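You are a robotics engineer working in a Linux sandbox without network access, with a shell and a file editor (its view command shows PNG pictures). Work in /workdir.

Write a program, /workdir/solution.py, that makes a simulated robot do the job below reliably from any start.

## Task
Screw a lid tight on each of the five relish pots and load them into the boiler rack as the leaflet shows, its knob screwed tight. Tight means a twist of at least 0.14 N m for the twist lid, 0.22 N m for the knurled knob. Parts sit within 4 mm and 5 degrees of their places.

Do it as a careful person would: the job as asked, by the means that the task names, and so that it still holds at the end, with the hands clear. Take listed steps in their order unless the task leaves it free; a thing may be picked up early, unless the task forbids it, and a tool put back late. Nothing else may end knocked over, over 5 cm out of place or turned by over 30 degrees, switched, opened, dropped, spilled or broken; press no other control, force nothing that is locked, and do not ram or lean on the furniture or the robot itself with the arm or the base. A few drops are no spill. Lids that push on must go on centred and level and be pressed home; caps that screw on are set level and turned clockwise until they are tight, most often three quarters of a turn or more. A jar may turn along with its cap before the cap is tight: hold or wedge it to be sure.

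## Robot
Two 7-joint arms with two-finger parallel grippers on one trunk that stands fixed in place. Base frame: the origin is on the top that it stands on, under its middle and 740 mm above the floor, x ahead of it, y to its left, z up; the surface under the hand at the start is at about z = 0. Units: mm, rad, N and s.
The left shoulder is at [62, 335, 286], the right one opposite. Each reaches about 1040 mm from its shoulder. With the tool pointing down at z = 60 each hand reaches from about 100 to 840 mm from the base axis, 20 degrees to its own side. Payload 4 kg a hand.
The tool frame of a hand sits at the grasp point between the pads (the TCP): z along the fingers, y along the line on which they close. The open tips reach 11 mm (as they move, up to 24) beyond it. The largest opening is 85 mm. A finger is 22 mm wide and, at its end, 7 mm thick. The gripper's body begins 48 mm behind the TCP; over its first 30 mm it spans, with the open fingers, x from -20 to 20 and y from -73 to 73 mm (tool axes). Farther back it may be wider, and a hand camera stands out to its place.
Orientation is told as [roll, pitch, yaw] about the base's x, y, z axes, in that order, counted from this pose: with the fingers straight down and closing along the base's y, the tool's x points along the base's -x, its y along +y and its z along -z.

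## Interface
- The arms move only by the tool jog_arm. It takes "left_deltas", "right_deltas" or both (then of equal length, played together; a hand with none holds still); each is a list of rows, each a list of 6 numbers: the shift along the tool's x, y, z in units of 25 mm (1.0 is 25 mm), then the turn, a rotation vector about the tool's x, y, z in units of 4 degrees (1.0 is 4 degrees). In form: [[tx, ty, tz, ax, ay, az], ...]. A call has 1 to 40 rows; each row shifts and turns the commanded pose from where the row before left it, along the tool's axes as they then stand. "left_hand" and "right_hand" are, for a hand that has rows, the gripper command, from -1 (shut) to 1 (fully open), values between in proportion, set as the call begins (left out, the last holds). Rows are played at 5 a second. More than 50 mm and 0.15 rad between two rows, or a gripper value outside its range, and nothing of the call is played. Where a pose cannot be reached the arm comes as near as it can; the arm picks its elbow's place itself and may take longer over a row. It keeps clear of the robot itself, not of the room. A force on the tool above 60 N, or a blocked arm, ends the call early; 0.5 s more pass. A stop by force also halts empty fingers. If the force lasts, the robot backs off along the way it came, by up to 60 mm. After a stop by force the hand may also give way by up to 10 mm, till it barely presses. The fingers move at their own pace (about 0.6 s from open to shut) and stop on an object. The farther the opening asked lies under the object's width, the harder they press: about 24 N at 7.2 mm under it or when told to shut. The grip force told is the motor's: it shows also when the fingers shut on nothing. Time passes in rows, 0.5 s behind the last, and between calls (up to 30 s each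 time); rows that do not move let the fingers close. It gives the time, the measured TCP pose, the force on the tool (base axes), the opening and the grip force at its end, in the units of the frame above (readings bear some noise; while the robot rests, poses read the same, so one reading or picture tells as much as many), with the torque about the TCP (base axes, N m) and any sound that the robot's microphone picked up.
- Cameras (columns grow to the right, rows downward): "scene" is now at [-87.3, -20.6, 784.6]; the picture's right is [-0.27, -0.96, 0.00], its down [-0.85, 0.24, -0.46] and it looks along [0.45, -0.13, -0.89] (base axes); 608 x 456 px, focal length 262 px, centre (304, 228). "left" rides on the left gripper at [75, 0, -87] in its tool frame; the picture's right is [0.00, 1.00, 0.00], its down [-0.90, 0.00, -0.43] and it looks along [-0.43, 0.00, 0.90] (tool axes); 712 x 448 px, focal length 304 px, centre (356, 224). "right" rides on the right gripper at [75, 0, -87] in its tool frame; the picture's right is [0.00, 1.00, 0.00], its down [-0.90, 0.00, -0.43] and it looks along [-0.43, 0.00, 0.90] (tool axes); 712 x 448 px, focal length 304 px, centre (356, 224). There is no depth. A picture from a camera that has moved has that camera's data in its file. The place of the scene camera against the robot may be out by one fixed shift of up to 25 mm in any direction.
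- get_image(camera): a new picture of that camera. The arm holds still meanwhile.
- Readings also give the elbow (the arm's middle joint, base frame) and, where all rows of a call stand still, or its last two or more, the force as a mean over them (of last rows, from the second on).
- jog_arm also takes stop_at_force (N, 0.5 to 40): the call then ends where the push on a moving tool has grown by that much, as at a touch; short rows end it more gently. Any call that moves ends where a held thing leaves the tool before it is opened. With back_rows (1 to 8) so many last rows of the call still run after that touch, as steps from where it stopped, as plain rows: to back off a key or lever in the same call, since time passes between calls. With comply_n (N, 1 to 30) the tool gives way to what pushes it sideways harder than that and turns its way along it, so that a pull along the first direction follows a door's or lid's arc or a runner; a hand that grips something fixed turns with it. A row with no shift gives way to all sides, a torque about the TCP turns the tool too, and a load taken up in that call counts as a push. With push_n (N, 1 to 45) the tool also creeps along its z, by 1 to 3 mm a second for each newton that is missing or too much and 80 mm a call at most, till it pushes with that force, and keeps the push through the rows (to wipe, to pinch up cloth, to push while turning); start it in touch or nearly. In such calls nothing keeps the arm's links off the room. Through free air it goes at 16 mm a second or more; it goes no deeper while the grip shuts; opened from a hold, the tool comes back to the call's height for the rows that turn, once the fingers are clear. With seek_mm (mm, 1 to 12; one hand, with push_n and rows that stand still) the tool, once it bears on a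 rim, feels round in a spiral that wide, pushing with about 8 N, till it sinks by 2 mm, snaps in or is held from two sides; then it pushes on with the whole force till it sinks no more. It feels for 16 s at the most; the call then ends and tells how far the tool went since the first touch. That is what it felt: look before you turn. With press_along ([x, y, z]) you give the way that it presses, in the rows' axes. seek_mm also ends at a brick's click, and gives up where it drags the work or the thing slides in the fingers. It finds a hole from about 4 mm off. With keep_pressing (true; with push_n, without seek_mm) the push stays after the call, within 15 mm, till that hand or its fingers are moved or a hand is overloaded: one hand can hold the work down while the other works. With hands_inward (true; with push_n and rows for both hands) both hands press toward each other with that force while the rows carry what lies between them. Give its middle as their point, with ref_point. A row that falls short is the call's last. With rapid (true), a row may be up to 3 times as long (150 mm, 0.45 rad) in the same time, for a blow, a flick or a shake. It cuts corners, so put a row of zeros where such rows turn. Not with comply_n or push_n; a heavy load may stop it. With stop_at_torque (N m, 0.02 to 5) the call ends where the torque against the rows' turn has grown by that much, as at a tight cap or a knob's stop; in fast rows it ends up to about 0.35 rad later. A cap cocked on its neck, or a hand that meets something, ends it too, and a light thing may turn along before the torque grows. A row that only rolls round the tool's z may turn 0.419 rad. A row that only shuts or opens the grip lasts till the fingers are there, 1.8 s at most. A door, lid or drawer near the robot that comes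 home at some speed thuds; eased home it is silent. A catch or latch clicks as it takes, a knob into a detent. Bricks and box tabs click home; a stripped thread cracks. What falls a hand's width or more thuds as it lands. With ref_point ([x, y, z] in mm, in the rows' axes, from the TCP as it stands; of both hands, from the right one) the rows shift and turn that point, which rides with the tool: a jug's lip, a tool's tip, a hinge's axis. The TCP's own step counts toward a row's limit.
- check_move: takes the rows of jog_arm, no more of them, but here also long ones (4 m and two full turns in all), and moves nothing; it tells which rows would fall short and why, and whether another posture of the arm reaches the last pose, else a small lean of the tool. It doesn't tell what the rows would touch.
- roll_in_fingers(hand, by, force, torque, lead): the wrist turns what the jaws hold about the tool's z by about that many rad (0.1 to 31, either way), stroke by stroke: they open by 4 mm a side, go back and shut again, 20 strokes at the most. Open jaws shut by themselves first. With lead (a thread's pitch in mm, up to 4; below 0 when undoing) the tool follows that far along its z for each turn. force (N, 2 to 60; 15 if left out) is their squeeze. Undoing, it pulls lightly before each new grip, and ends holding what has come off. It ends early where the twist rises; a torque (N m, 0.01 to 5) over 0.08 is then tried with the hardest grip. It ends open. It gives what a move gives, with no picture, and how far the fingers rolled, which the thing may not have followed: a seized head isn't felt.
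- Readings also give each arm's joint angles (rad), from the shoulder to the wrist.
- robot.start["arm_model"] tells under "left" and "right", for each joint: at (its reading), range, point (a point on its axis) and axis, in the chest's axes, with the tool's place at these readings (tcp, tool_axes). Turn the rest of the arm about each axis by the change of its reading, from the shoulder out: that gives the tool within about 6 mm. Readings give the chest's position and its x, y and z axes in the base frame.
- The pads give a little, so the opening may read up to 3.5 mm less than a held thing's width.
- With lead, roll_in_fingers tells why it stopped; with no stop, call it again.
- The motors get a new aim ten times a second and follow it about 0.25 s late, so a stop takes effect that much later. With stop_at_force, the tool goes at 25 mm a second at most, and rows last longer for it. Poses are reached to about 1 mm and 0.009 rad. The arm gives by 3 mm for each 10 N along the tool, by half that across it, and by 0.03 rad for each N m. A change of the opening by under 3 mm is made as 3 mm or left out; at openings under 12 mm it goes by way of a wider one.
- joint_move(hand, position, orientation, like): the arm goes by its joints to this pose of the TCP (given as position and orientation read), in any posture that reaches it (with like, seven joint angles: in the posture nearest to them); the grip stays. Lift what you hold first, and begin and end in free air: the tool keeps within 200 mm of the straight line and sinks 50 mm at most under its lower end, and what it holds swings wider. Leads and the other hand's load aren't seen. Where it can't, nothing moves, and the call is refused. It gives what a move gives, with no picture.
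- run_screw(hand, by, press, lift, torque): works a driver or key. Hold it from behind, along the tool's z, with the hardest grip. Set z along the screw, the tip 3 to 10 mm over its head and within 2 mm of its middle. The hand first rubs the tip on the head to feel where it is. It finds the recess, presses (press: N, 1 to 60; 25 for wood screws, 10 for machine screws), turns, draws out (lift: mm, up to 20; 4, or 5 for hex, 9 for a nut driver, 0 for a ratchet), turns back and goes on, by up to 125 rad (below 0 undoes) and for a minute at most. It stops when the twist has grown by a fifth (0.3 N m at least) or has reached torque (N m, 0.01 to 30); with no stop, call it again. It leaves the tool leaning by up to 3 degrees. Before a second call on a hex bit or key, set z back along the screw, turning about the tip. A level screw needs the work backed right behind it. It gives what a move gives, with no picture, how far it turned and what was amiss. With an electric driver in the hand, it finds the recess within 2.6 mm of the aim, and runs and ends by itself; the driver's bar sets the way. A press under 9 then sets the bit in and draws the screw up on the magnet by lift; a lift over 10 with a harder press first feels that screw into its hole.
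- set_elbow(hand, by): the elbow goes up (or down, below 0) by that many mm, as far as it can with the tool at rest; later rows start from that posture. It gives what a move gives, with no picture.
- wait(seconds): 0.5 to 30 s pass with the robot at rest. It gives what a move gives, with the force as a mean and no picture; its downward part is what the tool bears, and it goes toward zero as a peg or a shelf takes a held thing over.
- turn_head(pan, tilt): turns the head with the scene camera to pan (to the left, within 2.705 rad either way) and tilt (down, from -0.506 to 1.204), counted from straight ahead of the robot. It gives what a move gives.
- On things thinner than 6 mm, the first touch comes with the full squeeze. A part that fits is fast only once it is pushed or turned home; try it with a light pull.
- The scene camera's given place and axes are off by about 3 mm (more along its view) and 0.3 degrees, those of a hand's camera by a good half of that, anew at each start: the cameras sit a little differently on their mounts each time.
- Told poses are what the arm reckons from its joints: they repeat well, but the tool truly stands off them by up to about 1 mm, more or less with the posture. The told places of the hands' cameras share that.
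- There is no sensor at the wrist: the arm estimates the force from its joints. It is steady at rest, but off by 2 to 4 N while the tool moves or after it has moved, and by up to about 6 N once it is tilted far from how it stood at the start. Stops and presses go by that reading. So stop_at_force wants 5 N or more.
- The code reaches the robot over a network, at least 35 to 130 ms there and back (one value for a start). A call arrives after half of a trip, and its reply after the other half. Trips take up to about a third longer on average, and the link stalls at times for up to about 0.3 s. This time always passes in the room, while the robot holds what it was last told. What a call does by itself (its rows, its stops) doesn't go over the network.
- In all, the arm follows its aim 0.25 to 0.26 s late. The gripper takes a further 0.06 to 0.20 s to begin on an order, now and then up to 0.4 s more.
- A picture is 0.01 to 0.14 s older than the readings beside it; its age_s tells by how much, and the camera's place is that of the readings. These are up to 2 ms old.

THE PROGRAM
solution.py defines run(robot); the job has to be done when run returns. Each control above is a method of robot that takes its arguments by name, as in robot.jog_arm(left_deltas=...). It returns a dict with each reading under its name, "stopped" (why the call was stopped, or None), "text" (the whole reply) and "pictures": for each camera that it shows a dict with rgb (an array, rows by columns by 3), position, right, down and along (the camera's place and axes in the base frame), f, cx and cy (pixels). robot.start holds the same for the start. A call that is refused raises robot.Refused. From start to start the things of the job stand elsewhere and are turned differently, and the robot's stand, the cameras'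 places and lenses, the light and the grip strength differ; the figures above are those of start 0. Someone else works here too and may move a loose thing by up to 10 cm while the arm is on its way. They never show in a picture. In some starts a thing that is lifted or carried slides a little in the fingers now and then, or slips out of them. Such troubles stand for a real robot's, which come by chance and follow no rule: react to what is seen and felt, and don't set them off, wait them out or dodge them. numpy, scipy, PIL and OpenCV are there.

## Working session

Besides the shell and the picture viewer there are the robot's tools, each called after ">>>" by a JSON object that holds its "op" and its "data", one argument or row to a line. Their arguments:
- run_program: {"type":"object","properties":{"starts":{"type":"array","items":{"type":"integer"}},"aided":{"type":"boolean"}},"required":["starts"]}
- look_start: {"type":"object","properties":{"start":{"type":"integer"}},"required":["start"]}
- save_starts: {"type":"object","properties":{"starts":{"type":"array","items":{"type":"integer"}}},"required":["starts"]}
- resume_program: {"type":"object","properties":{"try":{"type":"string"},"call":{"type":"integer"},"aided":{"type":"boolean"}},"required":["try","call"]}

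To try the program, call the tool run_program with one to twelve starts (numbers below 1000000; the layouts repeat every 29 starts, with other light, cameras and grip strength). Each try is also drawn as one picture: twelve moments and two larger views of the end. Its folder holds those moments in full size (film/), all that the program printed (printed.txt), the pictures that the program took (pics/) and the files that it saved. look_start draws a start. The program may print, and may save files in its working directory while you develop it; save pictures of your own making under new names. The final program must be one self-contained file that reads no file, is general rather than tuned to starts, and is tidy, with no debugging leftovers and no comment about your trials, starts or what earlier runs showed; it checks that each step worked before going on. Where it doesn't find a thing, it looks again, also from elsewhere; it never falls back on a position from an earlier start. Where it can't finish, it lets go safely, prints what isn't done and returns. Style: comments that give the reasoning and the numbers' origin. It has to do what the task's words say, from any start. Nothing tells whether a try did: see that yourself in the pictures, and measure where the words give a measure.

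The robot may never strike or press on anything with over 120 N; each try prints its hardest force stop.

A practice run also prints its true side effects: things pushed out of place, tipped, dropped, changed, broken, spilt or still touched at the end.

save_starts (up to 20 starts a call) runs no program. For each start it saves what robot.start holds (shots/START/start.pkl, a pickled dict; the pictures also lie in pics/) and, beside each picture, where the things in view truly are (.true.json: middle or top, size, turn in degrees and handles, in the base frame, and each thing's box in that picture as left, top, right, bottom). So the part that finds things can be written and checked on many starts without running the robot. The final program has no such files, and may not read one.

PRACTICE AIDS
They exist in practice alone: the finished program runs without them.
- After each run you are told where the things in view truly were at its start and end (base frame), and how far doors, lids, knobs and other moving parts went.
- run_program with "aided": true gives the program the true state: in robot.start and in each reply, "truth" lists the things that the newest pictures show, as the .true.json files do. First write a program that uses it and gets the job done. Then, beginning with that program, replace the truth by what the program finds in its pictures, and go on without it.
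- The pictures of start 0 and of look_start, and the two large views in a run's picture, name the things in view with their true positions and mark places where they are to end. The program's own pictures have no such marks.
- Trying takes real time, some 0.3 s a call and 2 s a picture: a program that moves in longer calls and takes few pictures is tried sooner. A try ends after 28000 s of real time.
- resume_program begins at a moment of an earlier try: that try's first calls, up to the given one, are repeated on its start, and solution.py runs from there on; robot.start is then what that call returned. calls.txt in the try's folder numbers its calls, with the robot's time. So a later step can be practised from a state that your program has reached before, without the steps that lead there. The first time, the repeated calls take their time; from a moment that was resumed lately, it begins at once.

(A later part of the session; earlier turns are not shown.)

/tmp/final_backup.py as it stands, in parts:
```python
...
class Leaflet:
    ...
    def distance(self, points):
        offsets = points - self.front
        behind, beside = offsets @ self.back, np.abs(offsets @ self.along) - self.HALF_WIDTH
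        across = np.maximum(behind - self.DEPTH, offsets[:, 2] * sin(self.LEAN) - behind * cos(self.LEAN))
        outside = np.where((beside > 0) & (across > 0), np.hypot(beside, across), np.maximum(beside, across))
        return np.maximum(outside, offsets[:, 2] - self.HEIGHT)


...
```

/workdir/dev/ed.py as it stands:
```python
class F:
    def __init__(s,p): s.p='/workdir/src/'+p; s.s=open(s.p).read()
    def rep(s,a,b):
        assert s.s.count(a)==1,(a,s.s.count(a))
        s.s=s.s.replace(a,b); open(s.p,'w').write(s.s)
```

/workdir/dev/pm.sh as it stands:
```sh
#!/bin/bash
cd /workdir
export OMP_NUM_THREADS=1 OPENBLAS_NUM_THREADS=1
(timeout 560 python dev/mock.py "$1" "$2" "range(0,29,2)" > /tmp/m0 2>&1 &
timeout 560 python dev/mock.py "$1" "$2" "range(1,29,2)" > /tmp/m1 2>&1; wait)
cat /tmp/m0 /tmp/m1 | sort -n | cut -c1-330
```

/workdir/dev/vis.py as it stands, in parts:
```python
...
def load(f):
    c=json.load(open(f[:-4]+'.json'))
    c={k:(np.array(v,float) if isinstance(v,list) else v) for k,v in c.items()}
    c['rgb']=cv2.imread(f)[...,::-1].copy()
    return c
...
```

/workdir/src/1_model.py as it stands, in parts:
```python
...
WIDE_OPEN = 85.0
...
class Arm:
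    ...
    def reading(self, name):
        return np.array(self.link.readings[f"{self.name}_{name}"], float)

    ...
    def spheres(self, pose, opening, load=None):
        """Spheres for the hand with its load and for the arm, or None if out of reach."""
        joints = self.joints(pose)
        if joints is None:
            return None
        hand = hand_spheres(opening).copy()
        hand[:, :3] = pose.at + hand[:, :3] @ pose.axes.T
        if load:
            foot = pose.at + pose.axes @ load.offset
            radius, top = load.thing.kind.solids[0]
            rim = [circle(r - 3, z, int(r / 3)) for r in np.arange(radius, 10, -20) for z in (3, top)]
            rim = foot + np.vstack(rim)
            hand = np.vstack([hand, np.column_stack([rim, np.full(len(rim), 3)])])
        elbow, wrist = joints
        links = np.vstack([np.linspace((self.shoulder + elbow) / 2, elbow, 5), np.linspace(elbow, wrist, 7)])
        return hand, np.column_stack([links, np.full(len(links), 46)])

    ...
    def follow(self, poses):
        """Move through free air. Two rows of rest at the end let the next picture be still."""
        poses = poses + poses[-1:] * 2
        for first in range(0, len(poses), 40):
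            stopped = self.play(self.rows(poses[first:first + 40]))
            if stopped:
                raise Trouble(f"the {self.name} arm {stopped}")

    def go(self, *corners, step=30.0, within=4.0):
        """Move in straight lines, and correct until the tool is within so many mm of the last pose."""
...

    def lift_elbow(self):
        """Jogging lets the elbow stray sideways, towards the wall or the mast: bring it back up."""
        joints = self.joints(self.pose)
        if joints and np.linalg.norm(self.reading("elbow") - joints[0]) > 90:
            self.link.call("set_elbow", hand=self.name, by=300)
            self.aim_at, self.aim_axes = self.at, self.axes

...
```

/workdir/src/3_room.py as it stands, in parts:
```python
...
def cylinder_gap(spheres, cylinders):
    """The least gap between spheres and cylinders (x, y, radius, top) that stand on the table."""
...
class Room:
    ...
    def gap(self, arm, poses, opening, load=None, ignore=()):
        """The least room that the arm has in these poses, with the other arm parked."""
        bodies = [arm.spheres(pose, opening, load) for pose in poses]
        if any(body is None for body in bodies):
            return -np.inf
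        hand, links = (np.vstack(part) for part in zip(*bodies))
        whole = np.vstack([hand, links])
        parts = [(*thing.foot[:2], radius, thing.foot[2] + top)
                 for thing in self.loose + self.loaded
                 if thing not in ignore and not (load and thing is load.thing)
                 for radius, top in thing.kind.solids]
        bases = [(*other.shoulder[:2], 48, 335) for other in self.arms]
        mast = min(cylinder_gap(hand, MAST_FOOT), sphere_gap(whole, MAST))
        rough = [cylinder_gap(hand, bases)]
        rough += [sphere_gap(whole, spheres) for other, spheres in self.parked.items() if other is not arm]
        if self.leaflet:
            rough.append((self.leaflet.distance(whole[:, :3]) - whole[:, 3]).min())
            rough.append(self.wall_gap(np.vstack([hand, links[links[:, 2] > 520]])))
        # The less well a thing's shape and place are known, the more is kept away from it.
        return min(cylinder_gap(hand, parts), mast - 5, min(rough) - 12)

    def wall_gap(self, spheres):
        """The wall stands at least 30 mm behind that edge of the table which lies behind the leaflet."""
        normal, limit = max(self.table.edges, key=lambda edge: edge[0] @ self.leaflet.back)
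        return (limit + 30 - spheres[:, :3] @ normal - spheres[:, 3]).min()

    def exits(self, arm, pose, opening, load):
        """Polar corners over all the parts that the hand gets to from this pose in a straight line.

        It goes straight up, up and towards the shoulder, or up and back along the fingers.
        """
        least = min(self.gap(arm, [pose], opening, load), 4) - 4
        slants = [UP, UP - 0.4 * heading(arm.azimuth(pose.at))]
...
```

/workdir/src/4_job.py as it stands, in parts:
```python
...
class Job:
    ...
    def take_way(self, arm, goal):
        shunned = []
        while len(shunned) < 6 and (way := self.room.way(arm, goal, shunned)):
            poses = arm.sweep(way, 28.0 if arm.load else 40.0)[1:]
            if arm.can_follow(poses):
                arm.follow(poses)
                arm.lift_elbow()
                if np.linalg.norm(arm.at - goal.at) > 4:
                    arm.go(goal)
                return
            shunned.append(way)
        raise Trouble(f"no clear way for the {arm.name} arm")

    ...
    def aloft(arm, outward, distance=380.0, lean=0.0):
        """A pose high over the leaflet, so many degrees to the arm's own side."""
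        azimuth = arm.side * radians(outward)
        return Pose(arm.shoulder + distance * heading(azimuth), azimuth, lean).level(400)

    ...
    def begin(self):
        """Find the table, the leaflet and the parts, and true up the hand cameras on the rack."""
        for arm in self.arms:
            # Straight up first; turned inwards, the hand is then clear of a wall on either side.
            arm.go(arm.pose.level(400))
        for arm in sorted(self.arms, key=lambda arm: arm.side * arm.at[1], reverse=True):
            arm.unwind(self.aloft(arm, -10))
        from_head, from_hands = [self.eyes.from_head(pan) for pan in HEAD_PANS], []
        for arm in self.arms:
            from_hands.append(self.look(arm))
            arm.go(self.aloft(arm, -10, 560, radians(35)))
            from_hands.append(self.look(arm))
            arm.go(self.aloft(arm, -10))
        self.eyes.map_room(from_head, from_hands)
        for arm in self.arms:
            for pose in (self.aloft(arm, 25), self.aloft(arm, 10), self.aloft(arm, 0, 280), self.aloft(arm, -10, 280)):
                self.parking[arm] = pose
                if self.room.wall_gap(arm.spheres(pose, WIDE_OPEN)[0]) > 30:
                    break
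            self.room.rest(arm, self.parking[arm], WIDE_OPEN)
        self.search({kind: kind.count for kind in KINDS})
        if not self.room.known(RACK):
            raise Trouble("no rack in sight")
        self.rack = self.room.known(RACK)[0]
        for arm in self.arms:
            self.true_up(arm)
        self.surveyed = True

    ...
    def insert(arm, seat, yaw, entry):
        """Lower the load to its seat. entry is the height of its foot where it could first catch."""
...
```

```bash
cd /workdir; python - <<'E'
import pickle,json,numpy as np
T=json.load(open('dev/tables.json'))
for i in range(29):
    d=pickle.load(open(f'shots/{i}/start.pkl','rb')); t=T[str(i)]
    print(i,'END' if t[2]>900 else '   ',t[1],t[3],*[f"{a[0]} {np.round(d[a+'_position']).astype(int).tolist()} e{np.round(d[a+'_elbow']).astype(int).tolist()} q{np.round(d[a+'_joint angles'][:3],1).tolist()}" for a in('left','right')])
E
for r in 026_start122 028_start136 028_start144 026_start125 028_start140; do head -4 runs/$r/log.txt | cut -c1-200 | tail -3; done; cat dev/mock.py
```

```text
0     -800.0 430.0 l [543, 26, 334] e[297, 220, 615] q[0.5, 0.7, -0.3] r [473, -452, 356] e[232, -249, 662] q[0.5, 0.5, 1.3]
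1     -530.0 690.0 l [452, 303, 299] e[193, 476, 658] q[-0.8, 0.5, -1.3] r [369, -72, 360] e[143, -289, 696] q[0.5, 0.2, -0.2]
2 END -480.0 410.0 l [413, 203, 290] e[146, 338, 698] q[-0.0, 0.2, -0.5] r [427, -171, 326] e[187, -367, 685] q[-0.2, 0.3, -0.9]
3 END -400.0 490.0 l [440, 135, 290] e[208, 332, 680] q[0.0, 0.4, -0.6] r [425, -177, 350] e[184, -378, 685] q[-0.3, 0.3, -1.0]
4 END -410.0 480.0 l [537, 84, 312] e[295, 284, 632] q[0.2, 0.6, -0.5] r [426, -337, 292] e[214, -570, 595] q[2.1, -0.8, 1.4]
5     -640.0 580.0 l [482, 250, 280] e[218, 400, 670] q[-0.4, 0.4, -0.8] r [431, -161, 312] e[193, -357, 684] q[-0.1, 0.3, -0.8]
6 END -370.0 500.0 l [412, 354, 368] e[146, 521, 651] q[1.9, -0.5, 1.4] r [376, -3, 289] e[170, -227, 679] q[0.8, 0.4, -0.0]
7     -730.0 490.0 l [458, -39, 389] e[233, 171, 635] q[0.8, 0.6, 0.1] r [412, -355, 311] e[180, -568, 612] q[2.0, -0.7, 1.3]
8     -630.0 600.0 l [432, 158, 292] e[192, 344, 685] q[-0.1, 0.3, -0.7] r [416, -196, 363] e[169, -390, 688] q[-0.4, 0.3, -1.1]
9 END -480.0 400.0 l [486, 243, 328] e[210, 390, 675] q[-0.3, 0.4, -0.8] r [429, -165, 373] e[170, -343, 692] q[-0.1, 0.3, -0.6]
10 END -450.0 420.0 l [543, 9, 325] e[294, 198, 610] q[0.5, 0.7, -0.1] r [418, -347, 291] e[199, -573, 600] q[2.1, -0.7, 1.4]
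11     -730.0 490.0 l [450, 94, 319] e[211, 292, 677] q[0.3, 0.4, -0.4] r [379, -262, 346] e[175, -502, 652] q[2.1, -0.5, 1.3]
12     -730.0 480.0 l [448, 105, 296] e[224, 315, 673] q[0.1, 0.4, -0.6] r [383, -255, 388] e[159, -475, 668] q[2.1, -0.4, 1.3]
13     -640.0 590.0 l [495, 370, 333] e[215, 227, 663] q[0.6, 0.4, 1.1] r [372, -56, 350] e[152, -278, 693] q[0.6, 0.3, -0.2]
14 END -470.0 410.0 l [465, 460, 322] e[235, 247, 660] q[0.5, 0.5, 1.3] r [452, -83, 306] e[221, -289, 673] q[0.3, 0.4, -0.4]
15     -530.0 700.0 l [354, 294, 354] e[165, 543, 633] q[2.0, -0.6, 1.1] r [443, -123, 339] e[201, -321, 682] q[0.1, 0.4, -0.6]
16 END -400.0 490.0 l [366, 85, 357] e[144, 306, 698] q[0.4, 0.2, -0.4] r [454, -299, 343] e[203, -490, 648] q[-0.8, 0.6, -1.4]
17     -540.0 690.0 l [342, 509, 381] e[76, 342, 706] q[-0.3, 0.0, 0.3] r [452, 82, 327] e[240, -149, 621] q[0.8, 0.7, 0.0]
18     -740.0 480.0 l [541, 51, 334] e[291, 242, 626] q[0.4, 0.6, -0.3] r [370, -273, 333] e[171, -517, 646] q[2.1, -0.6, 1.3]
19     -730.0 490.0 l [454, 71, 389] e[213, 271, 673] q[0.4, 0.4, -0.3] r [373, -269, 378] e[156, -494, 661] q[2.0, -0.5, 1.3]
20 END -360.0 450.0 l [504, 448, 304] e[250, 267, 656] q[0.4, 0.5, 1.0] r [372, -53, 326] e[157, -275, 692] q[0.6, 0.3, -0.2]
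21 END -400.0 490.0 l [364, 95, 375] e[133, 307, 700] q[0.4, 0.2, -0.4] r [471, -272, 285] e[233, -473, 642] q[-0.6, 0.6, -1.3]
22     -420.0 800.0 l [398, 424, 352] e[106, 314, 704] q[0.5, 0.1, 0.9] r [372, 54, 283] e[183, -187, 662] q[0.9, 0.5, 0.0]
23 END -480.0 410.0 l [316, 203, 386] e[42, 359, 705] q[0.8, -0.1, 0.4] r [444, -121, 314] e[213, -327, 678] q[0.1, 0.4, -0.6]
24 END -400.0 480.0 l [340, 162, 383] e[75, 331, 706] q[0.3, 0.0, -0.2] r [469, -276, 336] e[232, -485, 637] q[-0.7, 0.6, -1.4]
25 END -400.0 480.0 l [455, 69, 389] e[211, 267, 674] q[0.4, 0.4, -0.3] r [378, -262, 349] e[178, -505, 650] q[2.1, -0.5, 1.3]
26     -450.0 780.0 l [360, 514, 363] e[99, 341, 705] q[-0.1, 0.1, 0.5] r [372, 58, 297] e[173, -179, 662] q[1.0, 0.5, 0.1]
27     -630.0 590.0 l [436, 147, 359] e[177, 324, 690] q[0.1, 0.3, -0.5] r [423, -181, 321] e[173, -363, 690] q[-0.2, 0.3, -0.8]
28 END -450.0 430.0 l [438, 139, 334] e[182, 317, 688] q[0.2, 0.3, -0.4] r [423, -181, 362] e[168, -364, 691] q[-0.2, 0.3, -0.8]
1 1.6 l  begin/go dz-87 a0  [507.6, 366.3, 400.4] F [1.6, 1.7, -0.6] Tz 0.05 w 85.3 0.1 q [0.6, 0.5, 1.2, 1.2, -0.4, 1.7, -2.7]   
2 3.0 r  begin/go dz-59 a0  [375.2, -18.9, 400.3] F [-1.1, -0.6, 0.7] Tz 0.13 w 85.3 0.0 q [0.8, 0.3, -0.0, 1.2, 0.0, 1.6, 2.4]   
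3 11.4 l joint begin/unwind dz0 a0  [433.9, 264.3, 399.7] F [-0.1, 1.2, -0.4] Tz -0.05 w 85.3 0.0 q [0.2, 0.2, 0.1, 1.4, -0.0, 1.6, 0.0]   
1 1.4 l  begin/go dz-31 a0  [425.0, 339.4, 399.9] F [-1.1, -0.4, 0.8] Tz -0.17 w 85.1 0.1 q [2.1, -0.7, 1.2, 1.5, 0.7, 1.9, 2.4]   
2 2.8 r  begin/go dz-39 a-0  [456.4, -55.3, 400.4] F [-0.5, 0.8, -0.2] Tz -0.19 w 85.1 0.1 q [0.5, 0.4, -0.2, 1.0, 0.1, 1.7, 2.5]   
3 10.4 l joint begin/unwind dz0 a0  [434.0, 263.8, 400.1] F [0.0, -0.2, -0.6] Tz 0.19 w 85.1 0.1 q [0.2, 0.2, -0.0, 1.4, 0.0, 1.6, 0.0]   
1 1.8 l  begin/go dz-94 a0  [411.5, 204.2, 400.3] F [0.0, 1.8, 1.2] Tz -0.04 w 85.2 0.0 q [-0.2, 0.2, -0.7, 1.4, 0.1, 1.6, 2.7]   
2 3.6 r  begin/go dz-118 a0  [434.9, -152.2, 400.4] F [-1.1, -0.1, -1.2] Tz 0.05 w 85.2 0.1 q [-0.0, 0.3, -0.7, 1.3, 0.2, 1.6, 2.5]   
3 12.1 l joint begin/unwind dz0 a0  [433.9, 263.7, 399.9] F [0.9, 2.8, 1.4] Tz -0.01 w 85.2 0.1 q [0.1, 0.2, -0.1, 1.4, 0.0, 1.6, -0.0]   
1 1.2 l  begin/go dz-18 a-0  [418.7, 190.9, 399.7] F [0.6, 0.2, -0.4] Tz 0.0 w 85.2 0.0 q [-0.4, 0.3, -1.2, 1.3, 0.3, 1.6, 2.5]   
2 3.0 r  begin/go dz-108 a0  [396.9, -232.9, 400.0] F [0.5, 1.7, -0.4] Tz 0.11 w 85.2 0.0 q [-0.7, 0.3, -1.3, 1.4, 0.3, 1.6, 2.5]   
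3 11.0 r joint begin/unwind dz0 a0  [434.1, -264.1, 400.2] F [0.0, 0.8, -0.6] Tz 0.15 w 85.2 0.0 q [0.2, 0.2, -0.0, 1.4, 0.0, 1.6, 0.0]   
1 1.6 l  begin/go dz-85 a-0  [492.3, 231.2, 399.7] F [-0.9, -0.5, -0.7] Tz -0.13 w 85.2 0.0 q [-0.3, 0.4, -0.8, 1.2, 0.3, 1.7, 2.7]   
2 3.3 r  begin/go dz-119 a-0  [480.5, -252.7, 399.8] F [-1.2, 0.3, 0.6] Tz 0.02 w 85.2 0.0 q [-0.5, 0.4, -1.1, 1.2, 0.4, 1.7, 2.6]   
3 11.6 r joint begin/unwind dz0 a0  [434.0, -263.6, 399.8] F [0.0, 1.1, 1.8] Tz -0.21 w 85.2 0.1 q [0.2, 0.2, -0.0, 1.4, 0.0, 1.6, 0.0]   
"""Kinematic stand-in for the robot: checks the job's logic on all layouts with the truth stub."""
import sys,json,pickle,time,numpy as np,io,contextlib
from scipy.spatial.transform import Rotation as R
src=''.join(open('/workdir/src/'+f).read() for f in ['1_model.py','2_eyes.py','2_truth.py','3_room.py','4_job.py'])
import types
S=types.ModuleType('S'); sys.modules['S']=S; exec(src,S.__dict__)
NAME={v:k for k,v in S.NAMES.items()}; NAME[S.CLOSED_POT]='relish pot'
import os; DROP=float(os.environ.get('DROP',0))
class Mock:
    class Refused(Exception): pass
    def __init__(s,n,jit=0,seed=0):
        s.start=d=pickle.load(open(f'/workdir/shots/{n}/start.pkl','rb')); th={}
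        for c in ['scene','left','right']:
            for t in json.load(open(f'/workdir/shots/{n}/pics/000_{c}.true.json'))['things']: th[(t['name'],tuple(t['centre']))]=t
        s.leaf=[t for t in th.values() if t['name']=='leaflet']
        s.things=S.true_things(list(th.values())); rng=np.random.default_rng(seed)
        def free(p,k,me=None): return all(S.apart(p,o.foot)>k.radius+o.kind.radius+20 for o in s.things if o is not me) and np.hypot(*p[:2])>100+k.radius and all(S.apart(p,(60,y))>70+k.radius for y in(330,-330))
        for k in S.KINDS:
            while sum(t.kind is k for t in s.things)<k.count:
                p=np.array([rng.uniform(150,420),rng.uniform(-400,400),0])
                if free(p,k): s.things.append(S.Thing(k,p))
        l=s.leaf[0]; b=S.heading(np.radians(l['yaw'])+np.pi/2); L=S.Leaflet(np.array([*l['centre'][:2],0])-96*b,np.radians(l['yaw'])+np.pi/2)
        if jit:
            for t in s.things:
                for _ in range(20):
                    p=t.foot+jit*rng.uniform(.4,1)*S.heading(rng.uniform(0,7))
                    if free(p,t.kind,t) and L.distance(p[None])[0]>t.kind.radius+20: t.foot=p; break
        s.a={}
        for h in('left','right'):
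            s.a[h]=dict(at=np.array(d[h+'_position']),ax=R.from_euler('xyz',d[h+'_orientation']).as_matrix()@np.diag([-1.,1,-1]),w=85.,held=None,yaw=np.pi)
        s.drop=DROP; s.rng=rng; s.t=0; s.calls=0; s.pics=0; s.knob=0; s.puts=0
    def truth(s):
        out=list(s.leaf)
        for t in s.things:
            c=t.foot+(6.3*S.heading(t.angle) if t.kind is S.DIVIDER else 0)
            out.append(dict(name=NAME[t.kind],centre=c.tolist(),foot_top_z=[t.foot[2],0],yaw=np.degrees(t.angle)+90*(t.kind is S.DIVIDER),tilt=0,closed=t.kind is S.CLOSED_POT))
        return out
    def reply(s,stopped=None):
        o=dict(stopped=stopped,text='',truth=s.truth()); s.calls+=1
        for h,a in s.a.items():
            side=1 if h=='left' else -1; az=np.arctan2(a['at'][1]-330*side,a['at'][0]-60)
            o[h+'_position']=a['at'].tolist(); o[h+'_orientation']=R.from_matrix(a['ax']@np.diag([-1.,1,-1])).as_euler('xyz').tolist()
            o[h+'_grip_width']=a['w']; o[h+'_joint angles']=[0]*6+[(az-a['yaw'])/(0.7*side)]
            o[h+'_wrist_force']=[0,0,0]; o[h+'_ft_torque']=[0,0,a.get('T',0)]
            j=s.job.arms[h=='right'].joints(S.Pose(a['at'],a['yaw'],np.arctan2(a['ax'][2,0],-a['ax'][2,2]))) if hasattr(s,'job') else None
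            o[h+'_elbow']=(j[0] if j else np.zeros(3)).tolist()
        return o
    def turn_head(s,**k): s.t+=1.5; return s.reply()
    def wait(s,seconds): s.t+=seconds; return s.reply()
    def set_elbow(s,**k): return s.reply()
    def get_image(s,camera):
        s.pics+=1; o=s.reply(); o['pictures']={camera:s.start['pictures'][camera]}; return o
    def check_move(s,**k): s.calls+=1; return dict(text='every row is in reach')
    def joint_move(s,hand,position,orientation,like):
        a=s.a[hand]; a['at']=np.array(position); a['ax']=R.from_euler('xyz',orientation).as_matrix()@np.diag([-1.,1,-1]); a['yaw']=S.wrap(orientation[2]-np.pi); s.t+=8; return s.reply()
    def support(s,t):
        r=[o for o in s.things if o.kind is S.RACK][0]
        if S.apart(r.foot,t.foot)>94: return 0
        return {S.DIVIDER:4,S.POT:4,S.CLOSED_POT:4,S.LID:66.3,S.DISC:75,S.KNOB:100.7}[t.kind]
    def jog_arm(s,**k):
        h='left' if 'left_deltas' in k else 'right'; a=s.a[h]; rows=np.array(k[h+'_deltas'],float)
        assert 1<=len(rows)<=40,len(rows)
        if h+'_hand' in k:
            w=(k[h+'_hand']+1)/2*85; assert -1e-9<=w<=85+1e-9,w; s.t+=0.6; o=s.a['left' if h=='right' else 'right']
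            if a['held'] and w>a['held'].kind.width:
                t=a['held']; s.puts+=t.foot[2]<2; a['held']=None; a['T']=0
                if not o.get('helps'): t.foot[2]=s.support(t)
                if t.kind is S.LID and t.foot[2]>50:
                    p=min((p for p in s.things if p.kind is S.POT),key=lambda p:S.apart(p.foot,t.foot)); assert S.apart(p.foot,t.foot)<2
                    s.things.remove(t); p.kind=S.CLOSED_POT
                if t.kind is S.KNOB and t.foot[2]>50: t.foot[2]=max(93,100.7-s.knob/360*1.25)
            a['helps']=False
            for t in s.things:
                if w<t.kind.width and t.kind is not S.RACK and not a['held']:
                    p=S.holding(t.kind,t.foot,a['yaw'],np.arctan2(a['ax'][2,0],-a['ax'][2,2]))
                    if np.linalg.norm(p.at-a['at'])<4: a['held']=t; a['off']=a['ax'].T@(t.foot-a['at']); a['ang']=t.angle-a['yaw']
            a['w']=a['held'].kind.width if a['held'] else w
            t=o['held']
            if w<50 and t and not a['held'] and np.linalg.norm(t.foot+[0,0,22]-a['at'])<10: a['w']=54; a['helps']=True
        s.t+=0.6; stop=None
        for r in rows:
            ang=np.radians(4*np.linalg.norm(r[3:])); assert np.linalg.norm(r[:3])<=2.0001 and ang<=(0.419 if np.abs(r[:5]).max()<1e-9 else 0.15),r
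            a['at']=a['at']+a['ax']@r[:3]*25; a['ax']=a['ax']@R.from_rotvec(r[3:]*4,degrees=True).as_matrix(); s.t+=0.2
            a['yaw']+=S.wrap(np.arctan2(a['ax'][0,1],-a['ax'][1,1])-a['yaw'])
            t=a['held']
            if t:
                t.foot=a['at']+a['ax']@a['off']; t.angle=a['yaw']+a['ang']; z=s.support(t) if not s.knob else 0
                if s.drop and r[2]<0 and t.foot[2]>8 and (t.kind is not S.KNOB or t.foot[2]<50) and 'stop_at_force' not in k and s.rng.random()<s.drop:
                    r0=[o for o in s.things if o.kind is S.RACK][0]
                    if S.apart(r0.foot,t.foot)>150 or (t.kind is S.CLOSED_POT and abs(S.apart(r0.foot,t.foot)-56)<1):
                        t.foot[2]=s.support(t); a['held']=None; a['w']=0; stop='left the tool'; break
                if 'stop_at_force' in k and r[2]>0 and t.foot[2]<z: a['at'][2]+=z-t.foot[2]; t.foot[2]=z; stop='touch'; break
                if 'stop_at_force' in k and r[2]<0 and t.kind is S.KNOB: stop='touch'; break
                if t.kind is S.KNOB and 'stop_at_torque' in k:
                    s.knob+=4*r[5]
                    if s.knob>1945: stop='torque'; a['T']=.6; break
                if t.kind is S.CLOSED_POT and r[5]>0: b=s.a['left' if h=='right' else 'right']; b['T']=b.get('T',0)-.05
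            elif 'stop_at_torque' in k: stop='torque'; s.t+=1; break
        return s.reply(stop)
def one(n,jit=0,seed=0,verbose=False):
    m=Mock(n,jit,seed); init=S.Job.__init__
    def i2(self,r): init(self,r); m.job=self
    S.Job.__init__=i2
    def map_room(self,pics,more):
        P=np.array([t.foot for t in m.things]); l=m.leaf[0]; b=S.heading(np.radians(l['yaw'])+np.pi/2); c=np.array([*l['centre'][:2],0])
        self.room.leaflet=S.Leaflet(c-96*b,np.radians(l['yaw'])+np.pi/2)
        T=json.load(open('/workdir/dev/tables.json'))[str(n)]; lo_,hi_=T[:2],T[2:]
        if abs(b[0])<.7:
            if b[1]>0: hi_[1]=lo_[1]+885
            else: lo_[1]=hi_[1]-885
        self.room.table=S.Table(lo_,hi_); self.update(pics[0])
    S.Eyes.map_room=map_room
    log=[]
    pl=S.Job.plan
    def plan(self,thing,serves):
        r=pl(self,thing,serves)
        if not r: log.append(thing.kind.name[:3]+'?'); return r
        _,g,st=r; log.append('%s%s%s%s'%(thing.kind.name[:3],g.arm.name[0].upper(),'%d'%round(np.degrees(g.pose.lean)) if g.pose.lean else '','*' if st else '')); return r
    S.Job.plan=plan
    out=io.StringIO(); t0=time.time()
    with contextlib.redirect_stdout(out): S.run(m)
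    S.Job.__init__=init; S.Job.plan=pl
    L=[l for l in out.getvalue().split('\n') if l and not l.startswith(('LOAD','TWIST'))]
    ok=L[-1].startswith('The rack')
    if verbose or not ok or len(L)>1: print(n,seed,'OK' if ok else 'FAIL','t%d c%d p%d cpu%d'%(m.t,m.calls,m.pics,time.time()-t0),' '.join(log),[l[:70] for l in dict.fromkeys(L[:-1])],flush=True)
    return ok
if __name__=='__main__':
    jit=float(sys.argv[1]); seeds=eval(sys.argv[2]); starts=eval(sys.argv[3]) if len(sys.argv)>3 else range(29)
    r=[one(n,jit,seed,jit==0) for n in starts for seed in seeds]; print(sum(r),len(r))
```

```bash
cd /workdir; python - <<'E'
import sys; sys.path.insert(0,'dev')
from ed import F
m=F('1_model.py')
m.rep('''        """Spheres for the hand with its load and for the arm, or None if out of reach."""''',
'''        """Spheres for the hand with its load, and for the arm with the elbow first; None if out of reach."""''')
m.rep("np.vstack([np.linspace((self.shoulder + elbow) / 2, elbow, 5), np.linspace(elbow, wrist, 7)])",
"np.vstack([np.linspace(elbow, (self.shoulder + elbow) / 2, 5), np.linspace(elbow, wrist, 7)])")
m.rep('''    def lift_elbow(self):
        """Jogging lets the elbow stray sideways, towards the wall or the mast: bring it back up."""
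        joints = self.joints(self.pose)
        if joints and np.linalg.norm(self.reading("elbow") - joints[0]) > 90:''',
'''    def lift_elbow(self, stray):
        """Jogging lets the elbow stray sideways, towards the wall or the mast: from so far, bring it back up."""
        joints = self.joints(self.pose)
        if joints and np.linalg.norm(self.reading("elbow") - joints[0]) > stray:''')
r=F('3_room.py')
r.rep('''            rough.append(self.wall_gap(np.vstack([hand, links[links[:, 2] > 520]])))
        # The less well a thing's shape and place are known, the more is kept away from it.
        return min(cylinder_gap(hand, parts), mast - 5, min(rough) - 12)

    def wall_gap(self, spheres):
        """The wall stands at least 30 mm behind that edge of the table which lies behind the leaflet."""
        normal, limit = max(self.table.edges, key=lambda edge: edge[0] @ self.leaflet.back)
        return (limit + 30 - spheres[:, :3] @ normal - spheres[:, 3]).min()
''','''        # The less well a thing's shape and place are known, the more is kept away from it.
        return min(cylinder_gap(hand, parts), mast - 5, min(rough) - 12, self.wall_gap(arm, bodies))

    def from_wall(self, points):
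        """The wall stands 15 mm or more behind that edge of the table which lies behind the leaflet."""
        normal, edge = max(self.table.edges, key=lambda edge: edge[0] @ self.leaflet.back)
        return edge + 15 - points[..., :3] @ normal

    def wall_gap(self, arm, bodies):
        """The elbow is 60 mm thick to its side and may stray by 50; an arm that stands nearer leans away."""
        hand, elbows = np.vstack([hand for hand, _ in bodies]), np.array([links[0] for _, links in bodies])
        return min((self.from_wall(hand) - hand[:, 3]).min() - 12,
                   self.from_wall(elbows).min() - min(110, self.from_wall(arm.shoulder) + 8))
''')
r.rep('''        rough = [cylinder_gap(hand, bases)]
''','''        rough = [cylinder_gap(hand, bases), (self.leaflet.distance(whole[:, :3]) - whole[:, 3]).min()]
''')
r.rep('''        if self.leaflet:
            rough.append((self.leaflet.distance(whole[:, :3]) - whole[:, 3]).min())
''','')
j=F('4_job.py')
j.rep('''                arm.follow(poses)
                arm.lift_elbow()
''','''                # Beside the wall the elbow is checked every few rows.
                rows, stray = (6, 35) if self.room.from_wall(arm.shoulder) < 200 else (len(poses), 90)
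                for first in range(0, len(poses), rows):
                    arm.follow(poses[first:first + rows])
                    arm.lift_elbow(stray)
''')
j.rep("            arm.lift_elbow()\n            arm.go(start.level","            arm.lift_elbow(90)\n            arm.go(start.level")
j.rep('''            for pose in (self.aloft(arm, 25), self.aloft(arm, 10), self.aloft(arm, 0, 280), self.aloft(arm, -10, 280)):
                self.parking[arm] = pose
                if self.room.wall_gap(arm.spheres(pose, WIDE_OPEN)[0]) > 30:
                    break
''','''            for outward, distance in ((25, 380), (10, 380), (0, 380), (-10, 400), (-20, 430)):
                self.parking[arm] = self.aloft(arm, outward, distance)
                if self.room.wall_gap(arm, [arm.spheres(self.parking[arm], WIDE_OPEN)]) > 15:
                    break
''')
E
grep -n "wall_gap\|lift_elbow" src/*.py dev/*.py | grep -v old; dev/pm.sh 0 "[0]"
```

```text
src/1_model.py:363:    def lift_elbow(self, stray):
src/3_room.py:58:        return min(cylinder_gap(hand, parts), mast - 5, min(rough) - 12, self.wall_gap(arm, bodies))
src/3_room.py:65:    def wall_gap(self, arm, bodies):
src/4_job.py:85:                    arm.lift_elbow(stray)
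src/4_job.py:144:                if self.room.wall_gap(arm, [arm.spheres(self.parking[arm], WIDE_OPEN)]) > 15:
src/4_job.py:674:            arm.lift_elbow(90)
0 0 OK t1002 c563 p87 cpu29 divR potR potR potR potL potR lidL lidR lidR-20* lidR lidR-30* lidR lidR-30* lidR disR knoR []
1 0 OK t913 c517 p78 cpu25 divR potL potL potL-20 potL potL lidL lidL lidL lidL lidL disL knoR []
2 0 OK t1017 c610 p84 cpu27 divR potL potL12 potR12 potL12 potL42* potL lidL lidL lidL lidL lidL disR50* disL knoL []
3 0 OK t983 c597 p84 cpu27 divR24 potR potR potR potR potR-20 lidR lidR lidR lidR12* lidR lidL12* lidL disL-10 knoL []
4 0 OK t1002 c599 p84 cpu26 divR34* divR-20 potR potR potR potR potL lidR lidR lidR12* lidR lidR lidR disR knoL []
5 0 OK t978 c540 p81 cpu27 divR-10 potL potL potR potR potR lidL lidR lidL-10* lidL lidR lidL disL knoR []
6 0 OK t936 c564 p82 cpu25 divL-20 potL potL potL potL12 potL42* potL lidL lidL lidL lidL lidL disL42* disL knoL []
7 0 OK t991 c552 p84 cpu27 divR potR potR potL potL-10 potR-20 lidR lidL lidL lidR-30* lidR lidR-10* lidR disL knoR []
8 0 OK t974 c547 p84 cpu28 divR potL-20 potL potL potL potL-10 lidL lidL lidR lidR-30* lidR lidR-10* lidR disL knoL []
9 0 OK t996 c584 p78 cpu28 divL-10 potL potL potL potL potL lidL lidR lidR lidR lidL disL24 knoL []
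10 0 OK t1024 c626 p90 cpu35 divR42* divR potR potR potR-10 potL-10 potL lidR lidR lidR lidR12* lidR lidR12* lidR disR knoR12* knoR []
11 0 OK t943 c524 p78 cpu27 divR-10 potR potR potR potL potR-10 lidR lidL lidL lidR lidR disL knoR []
12 0 OK t931 c521 p78 cpu27 divR potR potR potL potL-20 potL lidL lidL lidL lidR lidR disL knoR []
13 0 OK t949 c528 p78 cpu28 divR-10 potL potL-10 potL-10 potR24 potL-20 lidR lidR lidR lidL lidR disL knoR []
14 0 OK t995 c600 p81 cpu26 divR potR potL potL potL12 potL12 lidL lidL lidL lidL lidR disR34* disR knoR []
14 14
15 0 OK t936 c534 p81 cpu28 divR potR potR potL potR potL lidL lidL lidL lidL-20* lidL lidL disL knoL []
15 15
16 0 OK t1067 c637 p87 cpu28 divR34 potR potR potR potR-20 potL lidL lidL12* lidR lidL lidR lidR24* lidR disR knoL34* knoL []
17 0 OK t920 c519 p78 cpu24 divR potL potL-10 potL potL potL-10 lidL lidL lidL lidL lidR disL knoL []
18 0 OK t961 c537 p81 cpu25 divR potR potR potR potL potL-10 lidR lidL lidL lidR lidL disL knoR-30* knoR []
19 0 OK t968 c538 p81 cpu25 divR potR potR potL potL-10 potL-20 lidL lidL lidR lidR lidR-30* lidR disL-20 knoR []
20 0 OK t980 c588 p81 cpu24 divR potR potL potL12 potL potR12 lidR lidR lidL lidL lidL disL50* disL knoL []
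21 0 OK t1043 c622 p87 cpu25 divR34* divR potR potR potR potL potL-10 lidR lidR lidR lidR12* lidR lidL24* lidR disR knoR []
22 0 OK t942 c523 p78 cpu21 divR potL potL potR-10 potL potL lidR lidR lidR lidR lidR disL knoL []
23 0 OK t1001 c602 p84 cpu24 divR potR potL potL12 potL potL34* potL lidL lidL lidL lidL lidL disR34* disL knoL []
24 0 OK t1012 c606 p84 cpu24 divR34* divR-10 potR potR potR potL potL lidL lidL lidR lidR lidR12* lidR disR knoR []
25 0 OK t1052 c629 p84 cpu24 divR42* divR-10 potR potR potR-10 potR potL lidL lidR lidR lidL lidR disL-20 knoL12* knoL []
26 0 OK t967 c537 p81 cpu24 divR potL potL-10 potR-10 potL potR-30* potR lidR lidR lidR lidR lidR disL knoL []
27 0 OK t974 c537 p81 cpu24 divR potL potL potL-10 potL potR-10 lidR lidL lidR lidR-30* lidR lidL disL knoL []
28 0 OK t993 c590 p84 cpu25 divR34* divR potR potR potR potR-10 potR lidR lidR lidR lidL12* lidR lidR disR-20 knoR []
```

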